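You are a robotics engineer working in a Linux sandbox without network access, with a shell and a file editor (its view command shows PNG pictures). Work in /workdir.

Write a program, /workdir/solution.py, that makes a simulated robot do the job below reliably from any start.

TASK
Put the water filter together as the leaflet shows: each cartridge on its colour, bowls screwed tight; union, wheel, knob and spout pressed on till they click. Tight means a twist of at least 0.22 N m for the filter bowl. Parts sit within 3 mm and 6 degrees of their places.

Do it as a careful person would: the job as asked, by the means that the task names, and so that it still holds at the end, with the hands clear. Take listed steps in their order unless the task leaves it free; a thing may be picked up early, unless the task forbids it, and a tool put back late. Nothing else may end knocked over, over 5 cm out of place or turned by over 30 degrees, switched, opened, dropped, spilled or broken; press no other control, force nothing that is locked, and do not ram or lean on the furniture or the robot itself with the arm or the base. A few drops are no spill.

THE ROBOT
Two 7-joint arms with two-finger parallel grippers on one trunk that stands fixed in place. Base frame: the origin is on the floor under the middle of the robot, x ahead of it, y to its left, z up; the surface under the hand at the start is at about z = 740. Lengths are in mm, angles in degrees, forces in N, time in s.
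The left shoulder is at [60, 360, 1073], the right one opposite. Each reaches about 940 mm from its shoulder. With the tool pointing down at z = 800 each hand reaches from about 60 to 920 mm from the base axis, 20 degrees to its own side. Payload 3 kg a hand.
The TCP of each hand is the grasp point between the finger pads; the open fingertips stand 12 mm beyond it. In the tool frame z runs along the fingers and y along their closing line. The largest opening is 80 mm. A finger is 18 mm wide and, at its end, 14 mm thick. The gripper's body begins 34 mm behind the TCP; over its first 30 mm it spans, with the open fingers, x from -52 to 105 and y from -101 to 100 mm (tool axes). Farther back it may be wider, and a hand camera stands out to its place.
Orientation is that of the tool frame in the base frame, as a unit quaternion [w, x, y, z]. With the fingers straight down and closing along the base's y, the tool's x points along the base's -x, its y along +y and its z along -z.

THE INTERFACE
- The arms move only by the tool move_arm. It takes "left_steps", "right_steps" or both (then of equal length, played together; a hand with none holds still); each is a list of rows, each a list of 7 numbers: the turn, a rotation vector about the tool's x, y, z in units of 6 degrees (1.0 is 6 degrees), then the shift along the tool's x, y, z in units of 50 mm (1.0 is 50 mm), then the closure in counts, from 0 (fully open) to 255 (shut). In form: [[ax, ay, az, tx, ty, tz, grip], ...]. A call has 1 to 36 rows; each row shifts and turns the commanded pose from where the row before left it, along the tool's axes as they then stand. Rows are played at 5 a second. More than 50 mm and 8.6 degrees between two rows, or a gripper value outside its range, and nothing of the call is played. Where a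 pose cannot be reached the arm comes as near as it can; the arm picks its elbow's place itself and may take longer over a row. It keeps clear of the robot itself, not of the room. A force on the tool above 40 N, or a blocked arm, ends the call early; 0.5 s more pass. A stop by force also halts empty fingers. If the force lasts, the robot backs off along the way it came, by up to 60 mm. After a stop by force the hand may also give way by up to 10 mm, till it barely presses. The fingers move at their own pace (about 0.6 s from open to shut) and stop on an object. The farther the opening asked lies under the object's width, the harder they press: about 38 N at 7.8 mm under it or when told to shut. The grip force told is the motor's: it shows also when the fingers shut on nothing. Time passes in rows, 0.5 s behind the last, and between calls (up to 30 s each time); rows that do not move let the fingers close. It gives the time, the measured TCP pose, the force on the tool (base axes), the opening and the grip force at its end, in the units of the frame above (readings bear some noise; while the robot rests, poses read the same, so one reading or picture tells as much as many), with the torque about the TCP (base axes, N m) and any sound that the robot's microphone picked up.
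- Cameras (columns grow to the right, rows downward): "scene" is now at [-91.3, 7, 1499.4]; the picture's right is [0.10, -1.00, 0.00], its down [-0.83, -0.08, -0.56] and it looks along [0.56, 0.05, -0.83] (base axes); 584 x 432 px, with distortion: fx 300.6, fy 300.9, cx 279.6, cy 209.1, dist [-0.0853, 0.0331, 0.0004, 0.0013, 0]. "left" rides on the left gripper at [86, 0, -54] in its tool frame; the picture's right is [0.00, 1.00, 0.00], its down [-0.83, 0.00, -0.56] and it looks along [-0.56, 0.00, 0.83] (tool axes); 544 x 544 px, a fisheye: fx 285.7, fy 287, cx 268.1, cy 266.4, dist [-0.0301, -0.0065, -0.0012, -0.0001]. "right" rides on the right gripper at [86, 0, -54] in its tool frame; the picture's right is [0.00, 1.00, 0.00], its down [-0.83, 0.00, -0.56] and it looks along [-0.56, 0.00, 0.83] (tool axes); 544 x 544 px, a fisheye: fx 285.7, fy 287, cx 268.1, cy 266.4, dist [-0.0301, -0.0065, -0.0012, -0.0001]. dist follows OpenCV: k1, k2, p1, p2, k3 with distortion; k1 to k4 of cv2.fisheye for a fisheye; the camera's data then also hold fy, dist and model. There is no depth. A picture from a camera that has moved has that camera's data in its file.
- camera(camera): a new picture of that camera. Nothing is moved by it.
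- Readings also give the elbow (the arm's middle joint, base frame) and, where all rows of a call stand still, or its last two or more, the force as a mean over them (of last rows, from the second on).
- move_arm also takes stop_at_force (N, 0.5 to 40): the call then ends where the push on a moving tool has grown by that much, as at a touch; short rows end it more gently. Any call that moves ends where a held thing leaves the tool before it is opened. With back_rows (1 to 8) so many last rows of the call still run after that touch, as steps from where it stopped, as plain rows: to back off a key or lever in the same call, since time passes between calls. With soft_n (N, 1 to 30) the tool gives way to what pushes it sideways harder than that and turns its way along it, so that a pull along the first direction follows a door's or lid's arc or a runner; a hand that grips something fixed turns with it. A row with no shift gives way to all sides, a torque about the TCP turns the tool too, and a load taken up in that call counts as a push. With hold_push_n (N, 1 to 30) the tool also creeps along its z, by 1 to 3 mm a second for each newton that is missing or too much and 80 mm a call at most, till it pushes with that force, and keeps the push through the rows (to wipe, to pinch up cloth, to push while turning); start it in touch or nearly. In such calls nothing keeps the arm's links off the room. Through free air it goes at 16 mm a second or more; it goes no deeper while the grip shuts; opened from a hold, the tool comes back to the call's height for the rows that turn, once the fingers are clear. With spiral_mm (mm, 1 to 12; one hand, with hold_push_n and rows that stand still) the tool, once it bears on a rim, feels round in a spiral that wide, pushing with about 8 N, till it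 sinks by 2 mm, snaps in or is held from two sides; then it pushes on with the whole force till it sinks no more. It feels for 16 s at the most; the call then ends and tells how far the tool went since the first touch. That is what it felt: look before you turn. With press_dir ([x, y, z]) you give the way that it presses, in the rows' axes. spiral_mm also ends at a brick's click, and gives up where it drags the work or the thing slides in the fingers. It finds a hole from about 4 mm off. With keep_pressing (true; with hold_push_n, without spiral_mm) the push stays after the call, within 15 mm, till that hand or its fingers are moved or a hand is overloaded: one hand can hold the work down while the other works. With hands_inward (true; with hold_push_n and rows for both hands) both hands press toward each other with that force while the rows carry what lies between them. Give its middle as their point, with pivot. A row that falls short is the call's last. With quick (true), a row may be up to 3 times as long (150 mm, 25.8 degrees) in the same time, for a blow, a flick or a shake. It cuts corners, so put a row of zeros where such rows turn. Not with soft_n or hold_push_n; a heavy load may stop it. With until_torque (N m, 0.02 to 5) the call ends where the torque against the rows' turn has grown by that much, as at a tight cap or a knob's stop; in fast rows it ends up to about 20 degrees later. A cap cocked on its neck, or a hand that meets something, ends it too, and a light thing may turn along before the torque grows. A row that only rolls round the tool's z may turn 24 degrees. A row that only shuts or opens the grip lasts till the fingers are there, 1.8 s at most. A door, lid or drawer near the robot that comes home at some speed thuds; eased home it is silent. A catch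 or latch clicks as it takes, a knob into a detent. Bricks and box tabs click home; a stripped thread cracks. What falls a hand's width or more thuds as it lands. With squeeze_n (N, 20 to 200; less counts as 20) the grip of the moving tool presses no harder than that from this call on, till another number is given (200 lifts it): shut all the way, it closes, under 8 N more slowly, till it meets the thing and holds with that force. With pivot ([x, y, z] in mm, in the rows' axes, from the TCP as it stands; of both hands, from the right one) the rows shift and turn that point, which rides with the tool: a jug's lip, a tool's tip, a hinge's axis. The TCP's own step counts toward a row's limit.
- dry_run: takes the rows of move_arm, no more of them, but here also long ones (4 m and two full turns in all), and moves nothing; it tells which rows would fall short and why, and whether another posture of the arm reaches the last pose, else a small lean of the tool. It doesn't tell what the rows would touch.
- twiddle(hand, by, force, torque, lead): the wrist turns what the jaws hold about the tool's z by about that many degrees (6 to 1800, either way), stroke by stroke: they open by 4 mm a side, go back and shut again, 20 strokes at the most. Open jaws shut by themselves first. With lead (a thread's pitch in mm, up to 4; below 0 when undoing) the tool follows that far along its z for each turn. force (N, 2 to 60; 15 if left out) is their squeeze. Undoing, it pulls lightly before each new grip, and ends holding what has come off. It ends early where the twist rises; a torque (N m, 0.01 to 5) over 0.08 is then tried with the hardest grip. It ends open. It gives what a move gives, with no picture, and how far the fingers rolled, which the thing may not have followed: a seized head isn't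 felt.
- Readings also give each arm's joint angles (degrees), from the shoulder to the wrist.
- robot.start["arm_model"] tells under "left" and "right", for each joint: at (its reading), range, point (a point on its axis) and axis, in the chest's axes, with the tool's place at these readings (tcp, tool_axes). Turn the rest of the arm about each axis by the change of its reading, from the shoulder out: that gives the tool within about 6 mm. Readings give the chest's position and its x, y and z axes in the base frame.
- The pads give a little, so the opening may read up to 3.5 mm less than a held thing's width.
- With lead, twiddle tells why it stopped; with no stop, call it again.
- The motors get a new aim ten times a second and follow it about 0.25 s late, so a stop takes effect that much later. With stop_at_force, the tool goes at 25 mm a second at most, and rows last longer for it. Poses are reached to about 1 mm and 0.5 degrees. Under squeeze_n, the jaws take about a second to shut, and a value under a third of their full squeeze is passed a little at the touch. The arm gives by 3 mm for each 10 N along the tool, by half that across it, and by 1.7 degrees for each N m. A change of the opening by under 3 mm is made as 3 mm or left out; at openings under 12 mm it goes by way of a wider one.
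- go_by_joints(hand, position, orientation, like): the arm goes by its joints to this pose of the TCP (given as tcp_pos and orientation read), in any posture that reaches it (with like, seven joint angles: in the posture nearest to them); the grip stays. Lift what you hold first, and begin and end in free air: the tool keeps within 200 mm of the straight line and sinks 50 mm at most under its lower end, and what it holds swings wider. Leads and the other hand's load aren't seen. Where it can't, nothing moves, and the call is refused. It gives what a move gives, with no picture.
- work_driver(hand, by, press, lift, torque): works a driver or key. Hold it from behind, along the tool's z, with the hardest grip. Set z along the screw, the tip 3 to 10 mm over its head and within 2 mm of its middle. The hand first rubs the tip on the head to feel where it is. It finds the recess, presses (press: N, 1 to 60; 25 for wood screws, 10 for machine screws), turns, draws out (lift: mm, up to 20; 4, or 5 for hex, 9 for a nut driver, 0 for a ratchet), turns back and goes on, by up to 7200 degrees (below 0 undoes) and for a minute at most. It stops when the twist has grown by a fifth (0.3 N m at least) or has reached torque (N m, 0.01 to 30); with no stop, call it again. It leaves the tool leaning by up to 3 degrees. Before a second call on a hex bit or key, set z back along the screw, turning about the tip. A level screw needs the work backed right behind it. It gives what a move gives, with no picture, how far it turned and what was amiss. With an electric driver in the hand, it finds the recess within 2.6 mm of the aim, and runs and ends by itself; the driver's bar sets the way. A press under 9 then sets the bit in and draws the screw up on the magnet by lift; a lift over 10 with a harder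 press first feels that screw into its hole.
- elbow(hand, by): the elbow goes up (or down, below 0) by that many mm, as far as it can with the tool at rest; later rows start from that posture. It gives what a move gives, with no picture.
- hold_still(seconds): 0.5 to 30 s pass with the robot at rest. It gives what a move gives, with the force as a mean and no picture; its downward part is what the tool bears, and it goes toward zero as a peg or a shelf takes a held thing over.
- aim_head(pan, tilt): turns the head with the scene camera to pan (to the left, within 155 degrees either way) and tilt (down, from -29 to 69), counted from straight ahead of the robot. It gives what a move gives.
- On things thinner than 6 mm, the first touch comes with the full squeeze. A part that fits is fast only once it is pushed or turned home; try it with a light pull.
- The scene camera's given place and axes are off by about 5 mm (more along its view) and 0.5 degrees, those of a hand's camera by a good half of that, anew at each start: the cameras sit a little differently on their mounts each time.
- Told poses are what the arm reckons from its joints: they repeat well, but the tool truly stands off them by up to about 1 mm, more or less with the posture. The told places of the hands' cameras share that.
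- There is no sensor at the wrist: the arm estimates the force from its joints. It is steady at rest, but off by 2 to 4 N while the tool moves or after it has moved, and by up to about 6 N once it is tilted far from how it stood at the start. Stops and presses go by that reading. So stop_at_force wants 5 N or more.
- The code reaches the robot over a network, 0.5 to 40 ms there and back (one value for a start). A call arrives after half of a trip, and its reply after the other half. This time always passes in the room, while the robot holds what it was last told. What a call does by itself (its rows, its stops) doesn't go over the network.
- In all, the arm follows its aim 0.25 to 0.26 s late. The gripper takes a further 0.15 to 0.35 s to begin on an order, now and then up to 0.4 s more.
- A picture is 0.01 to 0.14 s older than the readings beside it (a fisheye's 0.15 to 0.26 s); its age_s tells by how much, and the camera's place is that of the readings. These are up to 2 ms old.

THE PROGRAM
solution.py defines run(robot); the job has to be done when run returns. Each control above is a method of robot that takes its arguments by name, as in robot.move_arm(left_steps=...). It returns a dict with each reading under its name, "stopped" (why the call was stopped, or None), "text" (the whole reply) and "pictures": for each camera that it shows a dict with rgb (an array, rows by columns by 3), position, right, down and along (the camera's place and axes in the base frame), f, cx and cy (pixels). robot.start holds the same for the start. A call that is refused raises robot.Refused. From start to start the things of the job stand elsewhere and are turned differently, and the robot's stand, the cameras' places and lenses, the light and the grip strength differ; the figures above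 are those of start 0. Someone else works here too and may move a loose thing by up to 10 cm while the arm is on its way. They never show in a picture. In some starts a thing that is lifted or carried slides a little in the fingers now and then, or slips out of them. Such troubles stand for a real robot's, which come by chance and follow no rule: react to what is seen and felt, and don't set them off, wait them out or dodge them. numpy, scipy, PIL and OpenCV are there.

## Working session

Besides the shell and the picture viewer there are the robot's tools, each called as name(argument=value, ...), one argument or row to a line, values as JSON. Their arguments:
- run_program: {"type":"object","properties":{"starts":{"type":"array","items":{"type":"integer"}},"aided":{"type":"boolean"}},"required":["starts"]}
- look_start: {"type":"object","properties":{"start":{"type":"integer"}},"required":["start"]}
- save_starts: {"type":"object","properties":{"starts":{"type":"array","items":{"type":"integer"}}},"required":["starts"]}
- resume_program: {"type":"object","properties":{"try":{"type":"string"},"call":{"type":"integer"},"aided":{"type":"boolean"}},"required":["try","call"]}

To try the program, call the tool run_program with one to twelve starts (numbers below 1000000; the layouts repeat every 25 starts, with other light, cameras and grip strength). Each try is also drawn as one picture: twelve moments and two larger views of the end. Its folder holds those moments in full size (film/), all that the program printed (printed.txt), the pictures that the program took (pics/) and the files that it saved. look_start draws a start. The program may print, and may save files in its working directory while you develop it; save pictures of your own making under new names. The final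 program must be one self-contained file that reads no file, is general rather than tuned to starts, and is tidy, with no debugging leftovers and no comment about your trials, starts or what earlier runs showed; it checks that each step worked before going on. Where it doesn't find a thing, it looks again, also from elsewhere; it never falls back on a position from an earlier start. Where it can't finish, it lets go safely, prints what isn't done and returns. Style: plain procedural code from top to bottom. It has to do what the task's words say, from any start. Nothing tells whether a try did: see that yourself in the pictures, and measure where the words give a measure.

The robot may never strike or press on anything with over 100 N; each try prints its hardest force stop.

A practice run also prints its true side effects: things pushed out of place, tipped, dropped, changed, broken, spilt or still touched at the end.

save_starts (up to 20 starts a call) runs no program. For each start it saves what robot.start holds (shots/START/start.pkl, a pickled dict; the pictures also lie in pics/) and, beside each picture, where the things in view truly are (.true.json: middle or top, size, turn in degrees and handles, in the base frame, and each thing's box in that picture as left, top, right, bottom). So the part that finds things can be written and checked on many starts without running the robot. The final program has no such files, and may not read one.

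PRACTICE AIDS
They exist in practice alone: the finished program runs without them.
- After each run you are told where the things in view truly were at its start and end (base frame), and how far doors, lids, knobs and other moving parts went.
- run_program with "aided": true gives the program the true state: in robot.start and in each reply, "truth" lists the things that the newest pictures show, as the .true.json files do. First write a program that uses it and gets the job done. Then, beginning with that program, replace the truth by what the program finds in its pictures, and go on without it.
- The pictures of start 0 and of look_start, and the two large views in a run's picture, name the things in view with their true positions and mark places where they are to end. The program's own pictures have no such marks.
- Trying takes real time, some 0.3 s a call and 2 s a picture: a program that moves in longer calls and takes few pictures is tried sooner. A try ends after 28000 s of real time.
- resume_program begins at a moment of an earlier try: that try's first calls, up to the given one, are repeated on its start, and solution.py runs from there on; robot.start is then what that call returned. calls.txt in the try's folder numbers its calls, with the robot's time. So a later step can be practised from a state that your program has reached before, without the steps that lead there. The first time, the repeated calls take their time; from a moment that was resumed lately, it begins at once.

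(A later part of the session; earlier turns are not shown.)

```bash
cd /workdir; cat src/60_look.py
```

```text
# ---------------------------------------------------------------------------
# Looking round the table.
# ---------------------------------------------------------------------------

CAMERA = np.array([86, 0, -54])
UNCALIBRATED = np.eye(4)


def take_view(cell, hand):
    picture = command(cell, "camera", camera=hand)["pictures"][hand]
    view = make_view(picture, tool_of(cell, hand), cell["reading"][hand + "_width"])
    view["hand"], view["pose"] = hand, view["told"] @ cell["mounts"][hand]
    add_paints(view)
    return view


def view_from(cell, hand, pose):
    """A picture from this tool pose, or from as far above it as the room demands."""
    travel(cell, hand, at_least(pose, safe_height(cell, hand, [pose])), rest=4)
    return take_view(cell, hand)


def place_base(cell, pose):
    """Takes note of where the base stands, with all that is fitted to it."""
    for thing in cell["things"]:
        if "seat" in thing:
            thing["pose"] = pose @ thing["seat"]


def calibrate_hand(cell, hand):
    base = cell["base"]["pose"]
    bearing = heading(base[:3, 3] - cell["arms"][hand]["shoulder"])
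    views = [view_from(cell, hand, tool_pose([*base[:2, 3], TABLE + 168], bearing + SIDE[hand] * roll, tilt))
             for roll, tilt in ((60, 0), (-10, 0), (-45, 25), (-45, -25), (-80, 0), (-150, 0))]
    cell["mounts"][hand], pose = calibrate(views, base)
    place_base(cell, pose_of(pose[:3, 3], turn(Z * heading(pose[:3, 0]))))


def area_of(corners):
    hull = cv2.convexHull(np.column_stack(cells_of(corners)[::-1]).astype(np.int32))
    return cv2.fillConvexPoly(np.zeros(FLOOR_PLAN.shape[:2], np.uint8), hull, 1) > 0


def find_parts(cell, views, table, earlier):
    """Finds the trays and the loose parts, which are likeliest near them or near their last places, and maps the rest."""
    wood, mat = ground_paints(views, cell["things"], table)
    trays, on_table, on_tray = find_trays(mat), area_of(table), np.zeros(wood.shape, bool)
    for tray in trays:
        on_tray |= area_of(apply(tray, grid([-1, 1], [-1, 1], [0]).reshape(-1, 3) * [*TRAY, 0] / 2))
    likely = np.clip(1.6 - distance_to(on_tray | (height_map([cell["base"], *earlier]) > 0)) / 200, 0.5, 1) * (distance_to(~on_table) > 12)
    off_base = distance_to(height_map([cell["base"]]) > 0)
    likely[off_base > 700] = 0
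    wanted = [step["kind"] for step in STEPS[len(cell["fitted"]):]]
    stands = [{"kind": "spout", "pose": tray @ pose_of(rotation=turn(Z * yaw)) @ SPOUT_STAND} for tray in trays for yaw in (0, 180)]
    for kind in ("bowl", "orange", "union", "cream", "black", "seal", "wheel", "knob", "disc", "spout", "strainer"):
        if kind == "spout":
            cell["things"] += find_fixtures(views, cell["things"], trays)
        if kind in wanted:
            hints = [middle_of(thing)[:2] for thing in earlier + stands if thing["kind"] == kind]
            refuted = height_map(thing for thing in cell["refuted"] if thing["kind"] == kind) > 0
            doubt = np.where(ndimage.binary_dilation(refuted, iterations=10), 0.65, 1)
            count = wanted.count(kind)
            found = search(kind, floors_of(kind), views, cell["things"], table, likely * doubt, count, hints)
            if cell["surveys"] > 1 and kind == wanted[0] and sum(thing["credit"] > CONVINCING for thing in found) < count:
                found += search(kind, ON_BASE, views, cell["things"], table, 0.9 * doubt * (off_base < 10))
            cell["things"] += sorted(found, key=lambda thing: -thing["credit"])[:count]
    off_tray = distance_to(on_tray)
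    for thing in cell["things"]:
        foot, top = off_tray[cells_of(middle_of(thing) + np.outer([-40, 40], thing["pose"][:3, 2]))]
        point_along(thing, Z + thing["pose"][:3, 2] * (top - foot) * (tilt_of(thing["pose"]) > 60) * (tilt_of(thing["pose"]) < 120))
    known = distance_to(on_tray | (height_map(cell["things"]) > 0)) < 25
    strange = ndimage.binary_opening(on_table & ~known & (ndimage.uniform_filter(wood, 3) < 0.2), iterations=5)
    cell.update(ground=np.float32(np.where(on_tray, TRAY_TOP, TABLE)), clutter=np.float32(strange * (TABLE + 65)),
                table=on_table, bare=on_table & ~on_tray & ~strange)


def survey(cell):
    """Looks over the whole table and finds the base, the leaflet and the parts that aren't fitted yet."""
    earlier = [thing for thing in cell["things"] if thing["kind"] in GRIPS and "seat" not in thing]
    cell.update(things=[], clutter=np.float32(0), ground=np.float32(TABLE + 270))
    aside = RANDOM.uniform(-25, 25, 2) * min(cell["surveys"], 1)
    cell["surveys"] += 1
    views = [view_from(cell, hand, tool_pose([x + aside[0], SIDE[hand] * y + aside[1], TABLE + 320], 0, tilt))
             for hand in ("right", "left") for x, y, tilt in ((430, 440, 25), (690, 440, 12), (690, 110, 12), (440, 110, 25))]
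    table = find_table(views)
    middle = area_of(table) & (np.abs(FLOOR_PLAN[..., 1]) < 400)
    known = [settle(cell["base"], views, cell["fitted"])] if "pose" in cell["base"] else []
    for base in [base for base in known if base["rating"] > DOUBTFUL] or search("base", floors_of("base"), views, cell["fitted"], table, middle):
        cell["base"].update(base)
        cell["things"] = [cell["base"], *cell["fitted"]]
        place_base(cell, base["pose"])
        beyond = middle & (FLOOR_PLAN[..., 0] > base["pose"][0, 3])
        cell["things"] += search("leaflet", floors_of("leaflet"), views, cell["things"], table, beyond)
    if not any(thing["kind"] == "leaflet" for thing in cell["things"]):
        return False
    cell["ground"], y = np.float32(TABLE + 130), cell["base"]["pose"][1, 3]
    for hand in ("left", "right"):
        if cell["mounts"][hand] is UNCALIBRATED:
            calibrate_hand(cell, hand)
        stops = np.linspace(max(330, table[:, 0].min() + 40), table[:, 0].min() + 350, 3) + aside[0]
        views += [view_from(cell, hand, tool_pose([ahead, y + SIDE[hand] * out, TABLE + 190], 0, np.interp(ahead, [400, 750], [25, 5])))
                  for out, order in ((210, -1), (360, 1), (510, -1)) for ahead in stops[::order]]
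    for view in views:
        view["pose"] = view["told"] @ cell["mounts"][view["hand"]]
    find_parts(cell, views, find_table(views), earlier)
    note("surveyed call", DEBUG.get("calls"), cell["reading"]["time_s"], round(time.time() - DEBUG["t0"])); keep(cell, f"S{cell['surveys']}")  #DEBUG
    return True


def hidden_share(tool, points, others):
    """The share of some points that other things would hide from the camera of a hand at this pose."""
    eye = apply(tool, CAMERA)
    return np.mean(cast_all(others, eye, unit(points - eye))[0] < np.linalg.norm(points - eye, axis=1) - 3)


def viewing_costs(cell, hand, poses):
    relief = relief_of(cell)
    room = clearances(relief, poses, np.vstack(hand_skin(80, 80)), HEADROOM)
    return np.where(room < MARGINS[-2], np.inf, arm_costs(cell, hand, poses, relief))


def close_poses(cell, hand, thing):
    """Two tool poses from which the hand's camera sees a thing well, from different sides."""
    shape, middle = SHAPES[thing["kind"]], middle_of(thing)
    ways = np.array(list(itertools.product(range(0, 360, 30), (0, 20), (0, 40, 90, 140))))
    poses = np.array([tool_pose(middle, yaw, tilt) @ pose_of([0, 0, -45 - 0.7 * shape["radius"] - back]) for yaw, tilt, back in ways])
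    costs = viewing_costs(cell, hand, poses) + ways[:, 2] / 30 + ways[:, 1] / 40
    points, others = skin_sample(thing), bodies(other for other in cell["things"] if other is not thing)
    for k in np.flatnonzero(costs < costs.min() + 8):
        costs[k] += 8 * hidden_share(poses[k], points, others)
    first = costs.argmin()
    second = (costs + ((np.abs(wrap(ways[:, 0] - ways[first, 0])) - 100) / 30) ** 2).argmin()
    return poses[[first, second]]


def inspect(cell, hand, thing):
    """Takes a close look at a thing and corrects its pose; gives the pictures, or none where it isn't there."""
    cell["opening"][hand] = 80
    views = [view_from(cell, hand, pose) for pose in close_poses(cell, hand, thing)]
    others = [other for other in cell["things"] if other is not thing]
    masks, lowest = [view["clear"] for view in views], skin_of(thing)[:, 2].min()
    floors = floors_of(thing["kind"]) if lowest < TRAY_TOP + 14 else (lowest,)
    afresh = identify(thing["kind"], floors, views, masks, others, middle_of(thing), 2.5)
    found = most_credible([settle(thing, views, others), afresh], floors)
    note("inspect", hand, thing["kind"], check(cell, found))  #DEBUG
    snap(views, [found], "inspect")  #DEBUG
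    if found["rating"] < DOUBTFUL:
        return []
    point_along(found, thing["pose"][:3, 2])
    if thing["kind"] in ("wheel", "knob") and bore_evidence(found, views) < 0:
        found = settle({**found, "pose": reversed_pose(found)}, views, others, 0.3)
    thing.update(found)
    return views
```

```bash
cd /workdir; cat src/90_job.py
```

```text
# ---------------------------------------------------------------------------
# The job.
# ---------------------------------------------------------------------------

TRIES = 16


def advance(cell, step):
    """Makes one move toward a step; tells whether the step is done. What surprises it calls for a new survey."""
    if cell["unsure"] and not survey(cell):
        return False
    cell["unsure"], seat = False, seat_of(cell, step)
    parts = [thing for thing in cell["things"] if thing["kind"] == step["kind"] and "seat" not in thing]
    if not parts:
        cell["unsure"] = True
        return False
    thing = min(parts, key=lambda part: np.linalg.norm(middle_of(part) - seat[:3, 3]))
    move = plan_move(cell, [thing] if "fast" in thing else parts, seat)
    thing = move.get("thing", thing)
    hand = thing["seen by"] = move.get("hand", "left" if middle_of(thing)[1] > 0 else "right")
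    views = inspect(cell, hand, thing) if thing.get("misses", 0) < 3 else []
    if not views:
        cell["refuted"].append(thing)
        cell["unsure"] = True
        return False
    if thing.pop("fast", False) and sits(cell, step, thing):
        cell["things"] = [other for other in cell["things"] if other is not thing]
        return True
    move = plan_move(cell, [thing], seat)
    move = spoil_plan(cell, step, thing, hand, move)  #DEBUG
    if np.isfinite(move["cost"]): note(step["name"], move["hand"], "cost", move["cost"], "lean", angle_between(move["grip"][:3, 2], -Z), "handover" if "meeting" in move else "seat" if move["seats"] else move["to"][:3, 3], "t", cell["reading"]["time_s"], round(time.time() - DEBUG["t0"]))  #DEBUG
    if not np.isfinite(move["cost"]) and not nudge(cell, thing):
        cell["unsure"] = True
    if move.get("hand") != hand or not pick_up(cell, move, views):
        return False
    spoil_carry(cell, step, hand, move)  #DEBUG
    if "meeting" in move and hand_over(cell, move):
        hand, move["from"] = OTHER[hand], pose_of([*middle_of(thing)[:2], skin_of(thing)[:, 2].min()], move["to"][:3, :3])
    elif "meeting" in move:
        move.update(seats=False, to=move["from"])
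    if move["seats"] and fit(cell, hand, step, inverse(seat) @ move["to"]):
        return True
    if holds(cell, hand):
        cell["unsure"] |= move["seats"]
        cell["missed"] += [(hand, move["to"] @ inverse(cell["held"][hand]["grasp"]))] * move["seats"]
        put_down(cell, hand, [move["from"]] if move["seats"] else [move["to"], move["from"]])
    cell["unsure"] |= cell["held"][hand] is not None
    cell["held"][hand] = None
    return False


def run(robot):
    if "arm_model" not in robot.start: robot.start["arm_model"] = pickle.load(open("/workdir/shots/1/start.pkl", "rb"))["arm_model"]  #DEBUG
    cell = {"robot": robot, "reading": dict(robot.start), "arms": arm_models(robot.start), "opening": dict.fromkeys(SIDE, 80),
            "held": dict.fromkeys(SIDE), "mounts": dict.fromkeys(SIDE, UNCALIBRATED), "base": {"seat": np.eye(4)}, "fitted": [],
            "things": [], "refuted": [], "missed": [], "surveys": 0, "unsure": True, "clicks": 0}
    restore(cell); DEBUG["cell"] = cell; DEBUG["truth0"] = list(robot.start.get("truth", []))  #DEBUG
    for step in STEPS:
        if [s["name"] for s in STEPS].index(step["name"]) < len(cell["fitted"]): continue  #DEBUG
        if os.path.exists("/workdir/stop.txt") and step["name"] == open("/workdir/stop.txt").read().strip(): keep(cell); return  #DEBUG
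        note("==", step["name"], "call", DEBUG.get("calls")); keep(cell)  #DEBUG
        if not any(advance(cell, step) for _ in range(TRIES)):
            break
        cell["fitted"].append({"kind": step["kind"], "seat": step["seat"], "pose": seat_of(cell, step)})
        cell["things"].append(cell["fitted"][-1])
    for hand in SIDE:
        park(cell, hand)
    undone = [step["name"] for step in STEPS[len(cell["fitted"]):]]
    print("Not done: " + ", ".join(undone) if undone else "The filter is assembled.")
    note("END", undone, cell["reading"]["time_s"], round(time.time() - DEBUG["t0"]))  #DEBUG
```

```bash
cd /workdir; cat src/70_plan.py src/80_handle.py
```

```text
# ---------------------------------------------------------------------------
# Planning: which hand takes a part how, and by which stops it gets to its seat.
# ---------------------------------------------------------------------------

SPINS = np.arange(0, 360, 15)
GAP, TIGHT_GAP = 14.0, 7.0
STOP_COST = 5.0
NUDGE = 40.0
MEETING, APART = np.array([510, 0, 1090]), 90.0
TIGHTNESS = ((6, 2.5, 1, 0.3), (20, 10, 5, 3, 2, 1.2, 0.7, 0.3))
LAID = {"disc": 37, "bowl": 90, "strainer": 90, "spout": 90, **{paint: 90 for paint in CARTRIDGES}}

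# Ways to hold a part: the TCP's place in it (x counts toward the hand), the width there, leans from its axis, and a cost.
GRIPS = {
    "seal": [((0, 27.2, 14.8), 3.9, [0], 0)],
    **{paint: [((0, 0, 76), 37, range(0, 76, 15), 0), ((5, 0, 55), 37, [90], 0), ((5, 0, 75), 37, [90], 1)] for paint in CARTRIDGES},
    "disc": [((0, 0, 21), 41.8, range(0, 61, 10), 0), ((0, 0, 26), 41.8, (0, 10, 20), 2), ((3, 0, 24), 41.8, (30, 40), 2),
             ((3, 0, 16), 41.8, (90, 135), 0), ((0, 0, 7), 41.8, (160, 180), 0)],
    "bowl": [((0, 0, 116.5), 34.4, [0], 0), ((0, 0, 92), 57, (30, 40, 50), 0), ((4, 0, 94), 57, (60, 70, 80, 90), 0),
             ((0, 0, 115), 34.4, (40, 50, 60), 4), ((5, 0, 111), 34.4, (75, 90), 5), ((5, 0, 57), 57, (60, 90, 120), 10),
             ((5, 0, 30), 57, (90, 120), 14)],
    "strainer": [((0, 0, 36), 13.4, (0, 10, 20), 0), ((9.5, 0, 31), 13.4, (35, 45, 55), 0), ((7, 0, 22), 13.4, [90], 0)],
    "union": [((0, 0, 30), 33.8, range(0, 61, 10), 0), ((0, 0, 34), 33.8, (0, 10, 20), 3), ((4, 0, 32), 33.8, (30, 45), 3),
              ((5, 0, 6), 33.8, [90], 0), ((3, 0, 2), 33.8, (115, 135, 160), 0), ((0, 0, 1), 33.8, [180], 0)],
    "wheel": [((0, 0, 19), 31.8, (0, 10, 20), 0), ((1.5, 0, 17), 31.8, (35, 45, 55), 0),
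              ((5, 0, 6), 31.8, (90, 115), 0), ((1.5, 0, 0), 31.8, [135], 0), ((0, 0, -2), 31.8, (160, 180), 0)],
    "knob": [((0, 0, 25), 25.2, (0, 10, 20), 0), ((4.5, 0, 22), 25.2, (35, 45, 55), 0),
             ((5, 0, 8), 25.2, (90, 115), 0), ((4.5, 0, 1.5), 25.2, [135], 0), ((0, 0, -1), 25.2, (160, 180), 0)],
    "spout": [((0, 0, 106), 9.8, (0, 10, 20), 0), ((9.5, 0, 62), 9.8, (35, 45, 55), 0), ((9, 0, 62), 9.8, (70, 90), 2)],
}

# Ways to press a part home with the fingertips, in the same form.
PRESSES = {
    "seal": [((0, 0, 17), 52, [0], 0)],
    **{kind: [((0, 0, top + 12), 0, (0, 10, 20), 0)] for kind, top in (("strainer", 32.8), ("union", 31.5), ("wheel", 17), ("knob", 23.5))},
}


def grips_of(entries):
    """Tool poses in a part's frame, by way of holding and by spin round its axis; each way's width, lean and cost."""
    ways = np.array([(*point, width, sign * lean, cost) for point, width, leans, cost in entries
                     for lean in leans for sign in ((1, -1) if lean else (1,))], float)
    spins = np.array([pose_of(rotation=turn(Z * spin)) for spin in SPINS])
    return np.array([spins @ tool_pose(way[:3] * [np.sign(way[4]), 1, 1], 0, way[4]) for way in ways]), *ways[:, 3:].T


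def within(points, boxes, margin=0):
    return any(((points > low - margin) & (points < high + margin)).all(1).any() for low, high, _ in boxes)


@functools.cache
def self_fouls(kind):
    """Which grips would meet the part elsewhere than with the pads."""
    grips, widths, _, _ = grips_of(GRIPS[kind])
    fouls = np.zeros(grips.shape[:2], bool)
    for way, spin in np.ndindex(fouls.shape):
        points = apply(inverse(grips[way, spin]), SHAPES[kind]["skin"][:, :3])
        fouls[way, spin] = within(points, swept_boxes(widths[way] + 1.5, widths[way] + GAP))
    return fouls


@functools.cache
def hands_clash(kind, first, second, spin):
    """Whether two hands with these ways of holding a part, spun apart by so many steps, would meet as they come and go."""
    grips, widths, _, _ = grips_of(GRIPS[kind])
    one, other = (grips[first, 0], widths[first]), (grips[second, spin], widths[second])
    return angle_between(one[0][:3, 2], other[0][:3, 2]) < 85 or any(
        within(apply(inverse(still) @ moving, np.vstack(hand_skin(width, width + GAP)) - back * Z), swept_boxes(held, held + GAP), 2)
        for (moving, width), (still, held) in ((one, other), (other, one)) for back in (0, 30, 60))


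def tool_costs(cell, tools, costs, widths, relief, gap):
    """For each hand, these costs of a table of tool poses plus those of leaning, tight room, strain and earlier misses."""
    lean, slope = angle_between(tools[..., :3, 2], -Z), np.abs(angle_between(tools[..., :3, 1], Z) - 90)
    costs = costs + np.where((lean < 62) & (slope < 26), (lean / 30) ** 2 + (slope / 10) ** 2, np.inf)
    for row, poses, width in zip(costs, tools, widths):
        for points, sunk, penalties in zip(hand_skin(width, width + gap), (0, 1) if gap == TIGHT_GAP else (1, 5), TIGHTNESS):
            tried = np.isfinite(row)
            room = clearances(relief, poses[tried], points, sunk)
            row[tried] += np.array([np.inf, *penalties, 0, 0, 0, 0, 0])[(room / PITCH + 1).astype(int)]
    totals = {hand: costs.copy() for hand in SIDE}
    for (hand, total), height in itertools.product(totals.items(), (0, 45)):
        tried = np.isfinite(total) & (np.linalg.norm(tools[..., :2, 3] - cell["arms"][hand]["shoulder"][:2], axis=-1) < 1000)
        total += np.where(tried, np.maximum(-SIDE[hand] * tools[..., 1, 3] - 100, 0) / 200, np.inf)
        if tried.any():
            total[tried] += arm_costs(cell, hand, [shifted(tool, Z * height) for tool in tools[tried]], relief) / 2
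    for hand, missed in cell["missed"]:
        near = np.linalg.norm(tools[..., :3, 3] - missed[:3, 3], axis=-1) < 20
        totals[hand] += near * (2 + 10 * (np.abs(tools - missed)[..., :3, :3].max((2, 3)) < 0.45))
    return totals


def station(cell, kind, pose, relief, gap=GAP, seat=False):
    """A pose of a part, with the cost of each grip on it there for each hand."""
    if kind not in KEYED and 1 < tilt_of(pose) < 179:
        across = unit(np.cross(Z, pose[:3, 2]))
        pose = pose_of(pose[:3, 3], np.column_stack([np.cross(across, pose[:3, 2]), across, pose[:3, 2]]))
    grips, widths, leans, extras = grips_of(GRIPS[kind])
    costs = extras[:, None] / 2 + (np.where(self_fouls(kind), np.inf, 0) if kind in KEYED else 0 * SPINS)
    if seat:
        costs += np.where((leans != 0) & (kind == "bowl"), np.inf, (leans / 20) ** 2)[:, None]
    tools = shifted(pose, Z * seat * ENTRIES[kind][1]) @ grips
    return {"pose": pose, "gap": gap, **tool_costs(cell, tools, costs + 12 * (gap == TIGHT_GAP), widths, relief, gap)}


def move_of(start, hand, grip, width, end, twist):
    return {"hand": hand, "thing": start.get("thing"), "grip": grip, "width": width, "gap": start["gap"],
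            "from": start["pose"], "to": end["pose"] @ pose_of(rotation=turn(Z * twist)), "seats": not end["onward"]}


def best_move(kind, starts, ends):
    """The cheapest way to take a part from one of some stations to one of others with a single grip."""
    grips, widths, _, _ = grips_of(GRIPS[kind])
    best = {"cost": np.inf}
    for start, end, hand in itertools.product(starts, ends, SIDE):
        costs = start[hand] + (end[hand] if kind in KEYED else end[hand].min(1, keepdims=True)) + end["onward"]
        way, spin = np.unravel_index(costs.argmin(), costs.shape)
        if costs[way, spin] < best["cost"]:
            twist = 0 if kind in KEYED else SPINS[end[hand][way].argmin()] - SPINS[spin]
            best = {**move_of(start, hand, grips[way, spin], widths[way], end, twist), "cost": costs[way, spin]}
    return best


def meeting_of(cell, hand, given, taken):
    """The strain on both arms, and the pose in the air, at which a part passes best from this hand's grip to the other's."""
    facing = turn_onto(given[:3, 2] - taken[:3, 2], -SIDE[hand] * Y)
    poses = np.array([pose_of(MEETING, turn(Y * roll) @ facing) for roll in range(0, 360, 20)])
    strain = sum(postures(cell["arms"][own], poses @ grip)[1] + np.where((poses @ grip)[:, 2, 2] > 0.1, np.inf, 0)
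                 for own, grip in ((hand, given), (OTHER[hand], taken)))
    return strain.min(), poses[strain.argmin()]


def best_handover(cell, kind, starts, ends):
    """The cheapest way to take a part from one of some stations with one hand, and to one of others with the other."""
    grips, widths, _, _ = grips_of(GRIPS[kind])
    best = {"cost": np.inf}
    for end, start, hand in itertools.product(ends, starts, SIDE):
        taking, tried = end[OTHER[hand]], set()
        costs = np.add.outer(start[hand], taking if kind in KEYED else taking.min(1, keepdims=True) + 0 * SPINS) + end["onward"] + 3 * STOP_COST
        for way, spin, next_way, next_spin in zip(*np.unravel_index(costs.argsort(None), costs.shape)):
            cost, pairing = costs[way, spin, next_way, next_spin], (way, next_way, (next_spin - spin) % len(SPINS))
            if cost >= best["cost"] or len(tried) == 10:
                break
            if pairing in tried or hands_clash(kind, *pairing):
                continue
            tried.add(pairing)
            strain, meeting = meeting_of(cell, hand, grips[way, spin], grips[next_way, next_spin])
            if cost + strain < best["cost"]:
                twist = 0 if kind in KEYED else SPINS[taking[next_way].argmin()] - SPINS[next_spin]
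                best = {**move_of(start, hand, grips[way, spin], widths[way], end, twist), "cost": cost + strain,
                        "meeting": meeting, "taken": (grips[next_way, next_spin], widths[next_way])}
    return best


def stops_for(cell, kind, tilt, ends):
    """Stations on the bare table where a part may be put down with this tilt, roomy and near its way between two ends."""
    shape, relief, stops = SHAPES[kind], relief_of(cell), []
    room = distance_to(~cell["bare"] | (relief[0] > TABLE))
    places, room = FLOOR_PLAN[::8, ::8].reshape(-1, 3), room[::8, ::8].ravel()
    way = sum(np.linalg.norm(places - end, axis=1) for end in ends)
    costs = np.where(room > shape["radius"] * (1 if tilt else 0.5) + 20, way / 5 - np.minimum(room, 110), np.inf)
    for _ in range(6):
        spot = costs.argmin()
        for yaw in range(0, 360, 45 if tilt or kind in KEYED else 360) if np.isfinite(costs[spot]) else ():
            rotation = turn(Z * yaw) @ turn(Y * tilt)
            offset = [*(rotation @ shape["middle"])[:2], (shape["skin"][:, :3] @ rotation[2]).min()]
            stop = station(cell, kind, pose_of(places[spot] - offset, rotation), relief)
            stops.append({**stop, "onward": STOP_COST + way[spot] / 300 + max(0, 80 - room[spot]) / 30})
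        costs[np.linalg.norm(places - places[spot], axis=1) < 110] = np.inf
    return stops


def starts_of(cell, thing):
    """The stations that a thing is at. Its own way up and a hand that has seen it closely are preferred."""
    under = [other for other in cell["things"] if other["kind"] == "pedestal" and thing["kind"] == "seal"
             and np.linalg.norm(middle_of(other) - middle_of(thing)) < 15]
    relief, poses = relief_of(cell, [thing, *under]), [thing["pose"]]
    if thing["kind"] in REVERSIBLE:
        poses.append(reversed_pose(thing))
    sunk = max(0, TABLE - skin_of(thing)[:, 2].min())
    starts = [{**station(cell, thing["kind"], shifted(pose, Z * sunk), relief, gap), "thing": thing}
              for pose in poses for gap in (GAP, TIGHT_GAP)]
    for start, hand in itertools.product(starts, SIDE):
        start[hand] += 2 * (thing.get("seen by") != hand) + 25 * (start["pose"][:3, 2] @ thing["pose"][:3, 2] < 0)
    return starts


def plan_move(cell, things, seat):
    """The first move on the cheapest way of one of these parts to its seat, by stops on the table or the other hand where that helps."""
    kind, starts = things[0]["kind"], [start for thing in things for start in starts_of(cell, thing)]
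    goals = [{**station(cell, kind, seat, relief_of(cell), gap, seat=True), "onward": 0} for gap in (TIGHT_GAP + 1, TIGHT_GAP)]
    for level, tilt in enumerate([0] * (kind != "spout") + ([LAID[kind]] if kind in LAID else [])):
        if best_move(kind, starts, goals)["cost"] < (3 * level + 2) * STOP_COST:
            break
        stops = stops_for(cell, kind, tilt, (seat[:3, 3], np.mean([middle_of(thing) for thing in things], 0)))
        risk = 2 * STOP_COST * (kind in ("disc", "strainer", "seal") and not tilt)
        goals += [{**stop, "onward": stop["onward"] + risk + best_move(kind, [stop], goals)["cost"]} for stop in stops]
    move = best_move(kind, starts, goals)
    if move["cost"] > 6 * STOP_COST and kind not in ("seal", "bowl"):
        move = min(move, best_handover(cell, kind, starts, goals), key=lambda option: option["cost"])
    return move


def plan_nudge(cell, thing):
    """The cheapest push with the shut fingers that brings a part out into the open."""
    skin, middle, whole, without = skin_of(thing), middle_of(thing), relief_of(cell), relief_of(cell, [thing])
    room, inland = np.minimum(distance_to(without[0] > TRAY_TOP + 15), 110), distance_to(~cell["table"])
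    grips, widths, _, _ = grips_of([((0, 0, 0), 0, (0, 20, 40), 0)])
    best = {"cost": np.inf}
    for way in (turn(Z * angle) @ X for angle in range(0, 360, 20)):
        clashes = [np.mean(without[0][cells_of(skin + share * NUDGE * way)] > skin[:, 2] + 2) for share in (0, 1 / 3, 2 / 3, 1)]
        cost = 150 * (max(clashes) - clashes[0]) - (room[cells_of(middle + NUDGE * way)] - room[cells_of(middle)]) / 3
        cost += 30 * (inland[cells_of(middle + NUDGE * way)] < min(60, inland[cells_of(middle)]))
        lane = skin[np.abs((skin - middle) @ np.cross(Z, way)) < 8]
        start = lane[(lane @ way).argmin()] - 20 * way
        start[2] = 17 + cell["ground"][cells_of(np.linspace(start, start + (NUDGE + 6) * way, 9))].max()
        if cost < min(best["cost"], 15):
            tools = pose_of(start) @ grips
            first = tool_costs(cell, tools, np.full(grips.shape[:2], cost), widths, whole, 0)
            last = tool_costs(cell, pose_of((NUDGE + 6) * way) @ tools, np.zeros(grips.shape[:2]), widths, without, 0)
            for hand in SIDE:
                costs = first[hand] + last[hand]
                if costs.min() < best["cost"]:
                    best = {"cost": costs.min(), "hand": hand, "tool": tools.reshape(-1, 4, 4)[costs.argmin()], "way": way}
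    return best
# ---------------------------------------------------------------------------
# Taking a part, keeping track of it in the fingers, and putting it down.
# ---------------------------------------------------------------------------

def way_out(tool):
    """Upward, but square to the fingers' closing line."""
    return unit(Z - tool[2, 1] * tool[:3, 1])


def set_jaws(cell, hand, width):
    cell["opening"][hand] = min(width, 80)
    follow(cell, hand, [tool_of(cell, hand)], rest=1)


def feel_to(cell, hand, goal, force, pace=2.5):
    """A straight move that ends early at a touch; tells what stopped it, if anything."""
    return follow(cell, hand, in_reach(cell, hand, line(tool_of(cell, hand), goal, pace)), stop_at_force=force)


def back_off(cell, hand, distance=30, rest=0):
    tool = tool_of(cell, hand)
    follow(cell, hand, in_reach(cell, hand, line(tool, shifted(tool, distance * way_out(tool)), 8)), rest)


def holds(cell, hand):
    load = cell["held"][hand]
    return load is not None and abs(cell["reading"][hand + "_width"] - load["width"]) < min(4.5, 0.55 * load["width"])


def load_pose(cell, hand):
    return tool_of(cell, hand) @ cell["held"][hand]["grasp"]


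def grasp(cell, hand, kind, pose, grip, width):
    """Shuts the fingers on a part at this pose; tells whether they hold it."""
    set_jaws(cell, hand, 0)
    landing = (inverse(tool_of(cell, hand)) @ pose @ grip)[:3, 3] * [1, 0, kind != "seal"]
    cell["held"][hand] = {"kind": kind, "grasp": shifted(inverse(grip), landing), "width": width}
    note(" shut", cell["reading"][hand + "_width"], cell["reading"][hand + "_grasp_force"], "of", width)  #DEBUG
    if not holds(cell, hand):
        cell["held"][hand] = None
    return holds(cell, hand)


def pick_up(cell, move, views):
    """Looks at the part once more from right above, takes it and lifts it; tells whether the hand holds it."""
    hand, thing, width = move["hand"], move["thing"], move["width"]
    kind, grip = thing["kind"], move["from"] @ move["grip"]
    cell["opening"][hand] = min(80, width + move["gap"])
    view = view_from(cell, hand, grip)
    found = settle(thing, [*views, view], cell["things"], 0.4)
    correction = found["pose"] @ inverse(thing["pose"])
    painted = paint_match(SHAPES[kind], found["pose"], [view], bodies(other for other in cell["things"] if other is not thing))
    note(" pregrasp", check(cell, found), "moved", middle_of(found) - middle_of(thing), "paint", round(painted, 2), round(found["painted"], 2))  #DEBUG
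    snap([view], [found], "pregrasp")  #DEBUG
    if painted < 0.4 * found["painted"]:
        return False
    thing.update(found)
    grip = correction @ grip
    above = shifted(grip, 20 * way_out(grip))
    path = line(tool_of(cell, hand), above, 5) + line(above, shifted(grip, -5 * Z * (kind == "seal")), 2.5)
    follow(cell, hand, path, stop_at_force=5 if kind == "seal" else 8)
    short = tool_of(cell, hand)[2, 3] - grip[2, 3]
    note(" down", tool_of(cell, hand)[:3, 3] - grip[:3, 3], cell["reading"]["stopped"] and cell["reading"]["stopped"][:60])  #DEBUG
    if short < -1.4:
        back_off(cell, hand, -short)
    if short > 3 or not grasp(cell, hand, kind, correction @ move["from"], move["grip"], width):
        cell["missed"].append((hand, grip))
        thing["misses"] = thing.get("misses", 0) + 1
        set_jaws(cell, hand, width + move["gap"])
        back_off(cell, hand)
        return False
    cell["things"] = [other for other in cell["things"] if other is not thing]
    back_off(cell, hand)
    return True


def watch_load(cell, hand, pose):
    """Brings the other hand's camera to where it will see the load at this pose from the side; tells whether it could."""
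    other, load = OTHER[hand], cell["held"][hand]
    tool, foot = pose @ inverse(load["grasp"]), apply(pose, [0, 0, 10])
    ways = np.array(list(itertools.product(range(0, 360, 15), (0, -12, -24), (250, 290, 340, 400, 480))))
    poses = np.array([tool_pose(foot, yaw, tilt) @ pose_of(-CAMERA - distance * turn(Y * -42) @ Z) for yaw, tilt, distance in ways])
    across = np.linalg.norm(np.cross(unit(poses[:, :3] @ [*CAMERA, 1] - foot), unit(apply(tool, CAMERA) - foot)), axis=1)
    costs = ways[:, 2] / (50 * across + 1) + viewing_costs(cell, other, poses)
    arm = cKDTree(np.vstack(arm_skins(cell, hand, line(shifted(tool, -35 * Z), at_least(tool_of(cell, hand), tool[2, 3] + 30), 25))))
    costs[near_arm(cell, other, poses, arm)] = np.inf
    skin = skin_of({"kind": load["kind"], "pose": pose})
    points = RANDOM.permutation(skin[skin[:, 2] < foot[2] + 30])[:40]
    points, hiding = np.vstack([points, points[:20] - 25 * Z]), [(hand_shape(load["width"]), tool), *bodies(cell["things"][1:])]
    for k in np.flatnonzero(costs < costs.min() + 12):
        costs[k] += 12 * hidden_share(poses[k], points, hiding)
    for k in np.argsort(costs)[:12]:
        if np.isfinite(costs[k]) and not near_arm(cell, other, route(cell, other, poses[k]), arm).any():
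            note(" watch", ways[k], costs[k], across[k], hidden_share(poses[k], points, hiding))  #DEBUG
            cell["opening"][other] = 80
            take_route(cell, other, poses[k])
            return True
    note(" no watch", costs.min())  #DEBUG
    return False


def side_view(cell, hand):
    """The other hand's picture, with its pose corrected so that the base stands where this hand saw it."""
    view, load, base = take_view(cell, OTHER[hand]), cell["held"][hand], cell["base"]["pose"]
    hiding = [(hand_shape(load["width"]), tool_of(cell, hand)), (SHAPES[load["kind"]], load_pose(cell, hand)), *bodies(cell["things"][1:])]
    pose, matched = fit_pose(SHAPES["base"], base, [view], freedoms((1, 1, 1), (0, 0, 0.2)), hiding)
    note("  side", (pose - base)[:3, 3], round(matched, 2))  #DEBUG
    if matched > DOUBTFUL:
        view["pose"] = base @ inverse(pose) @ view["pose"]
    return view


def measure_load(cell, hand, views):
    """Finds how the part lies in the fingers now. The hand's own camera alone can only tell of a large slide."""
    load, tool = cell["held"][hand], tool_of(cell, hand)
    kind, shape, pose = load["kind"], SHAPES[load["kind"]], load_pose(cell, hand)
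    others = [(hand_shape(load["width"]), tool), *bodies(cell["things"])]
    level = np.column_stack([np.cross(tool[:3, 1], way_out(tool)), tool[:3, 1], way_out(tool)])
    spin = freedoms(tilt=(0, 0, 2 * (kind in KEYED)), axes=pose[:3, :3]).reshape(-1, 6)
    near, far = (np.vstack([freedoms(*doubt, level), spin]) for doubt in (((0.8, 0.6, 0.6), (0.6, 1, 0)), ((2.5, 0.6, 2.5), (1, 4, 0))))
    kept = fit_pose(shape, pose, views, near, others)
    slides = [nudged(pose, np.r_[-drop * Z, swing * level[:, 1]], tool[:3, 3]) for drop in (0, 6) for swing in (0, -10, 10)]
    slid = max((fit_pose(shape, guess, views, far, others) for guess in slides), key=lambda fit: fit[1])
    slid = refine_pose(shape, slid[0], views, near, others)
    for fit in (kept, slid): note("  load", (fit[0] - pose)[:3, 3] @ level, turn_vector(fit[0][:3, :3] @ pose[:3, :3].T) @ level, round(fit[1], 2))  #DEBUG
    if slid[1] > kept[1] + (0.04 if len(views) > 1 else 0.25):
        load["grasp"] = inverse(tool) @ slid[0]
    elif len(views) > 1:
        load["grasp"] = inverse(tool) @ kept[0]
    note("  load is", check(cell, {"kind": kind, "pose": load_pose(cell, hand)}), "w", cell["reading"][hand + "_width"])  #DEBUG


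def carry_over(cell, hand, pose):
    """Takes the load to a safe height over this pose; gives a picture from there, or None if the part is lost."""
    view = view_from(cell, hand, pose @ inverse(cell["held"][hand]["grasp"]))
    return view if holds(cell, hand) else None


def hand_over(cell, move):
    """Passes the load to the other hand in the air; tells whether that one holds it."""
    giver, taker, (grip, width) = move["hand"], OTHER[move["hand"]], move["taken"]
    travel(cell, giver, move["meeting"] @ move["grip"])
    cell["opening"][taker] = min(80, width + GAP)
    take_route(cell, taker, move["meeting"] @ grip @ pose_of(-APART * Z), rest=4)
    if not holds(cell, giver):
        return False
    views = [take_view(cell, hand) for hand in SIDE]
    measure_load(cell, giver, views)
    pose, kind = load_pose(cell, giver), cell["held"][giver]["kind"]
    snap(views, [{"kind": kind, "pose": pose}], "meet")  #DEBUG
    taken = not feel_to(cell, taker, pose @ grip, 8, 4) and grasp(cell, taker, kind, pose, grip, width)
    note(" handed", taken, [np.round(cell["reading"][h + "_wrist_force"]) for h in SIDE], [np.round(cell["reading"][h + "_joint angles"]) for h in SIDE])  #DEBUG
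    leaver = giver if taken else taker
    cell["held"][leaver] = None
    set_jaws(cell, leaver, (move["width"] if taken else width) + GAP)
    feel_to(cell, leaver, tool_of(cell, leaver) @ pose_of(-APART * Z), 12, 5)
    return taken


def let_go(cell, hand, gap=GAP):
    """Opens the fingers and draws them away; gives the part as it was left."""
    load = cell["held"][hand]
    thing = {"kind": load["kind"], "pose": load_pose(cell, hand)}
    set_jaws(cell, hand, load["width"] + gap)
    cell["held"][hand] = None
    back_off(cell, hand)
    return thing


def put_down(cell, hand, poses):
    """Sets the load down at the first of these poses where nothing is in its way."""
    for pose in poses:
        view = carry_over(cell, hand, pose)
        if view is None:
            return
        measure_load(cell, hand, [view])
        goal = pose @ inverse(cell["held"][hand]["grasp"])
        if not feel_to(cell, hand, shifted(goal, 8 * Z), 8, 5):
            feel_to(cell, hand, shifted(goal, -8 * Z), 6, 2)
        note(" put down", load_pose(cell, hand)[:3, 3] - pose[:3, 3], cell["reading"][hand + "_width"])  #DEBUG
        if load_pose(cell, hand)[2, 3] < pose[2, 3] + 6:
            break
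    cell["things"].append(let_go(cell, hand))


def hover(cell, hand, tool, height):
    """Takes the empty hand from a safe height to a little above a tool pose; tells whether it got there."""
    travel(cell, hand, at_least(tool, max(safe_height(cell, hand, [tool]), tool[2, 3] + height)))
    return not feel_to(cell, hand, shifted(tool, Z * height), 8, 5)


def nudge(cell, thing):
    """Pushes a part that no grip reaches a little way into the open; tells whether it could."""
    push = plan_nudge(cell, thing)
    note(" nudge", push["cost"], push.get("way"))  #DEBUG
    if not np.isfinite(push["cost"]):
        return False
    hand = push["hand"]
    set_jaws(cell, hand, 0)
    if hover(cell, hand, push["tool"], 0):
        feel_to(cell, hand, shifted(push["tool"], (NUDGE + 6) * push["way"]), 10, 4)
    pushed = max(0, (tool_of(cell, hand) - push["tool"])[:3, 3] @ push["way"] - 6)
    thing["pose"] = shifted(thing["pose"], pushed * push["way"])
    back_off(cell, hand, 45)
    return pushed > 0
```

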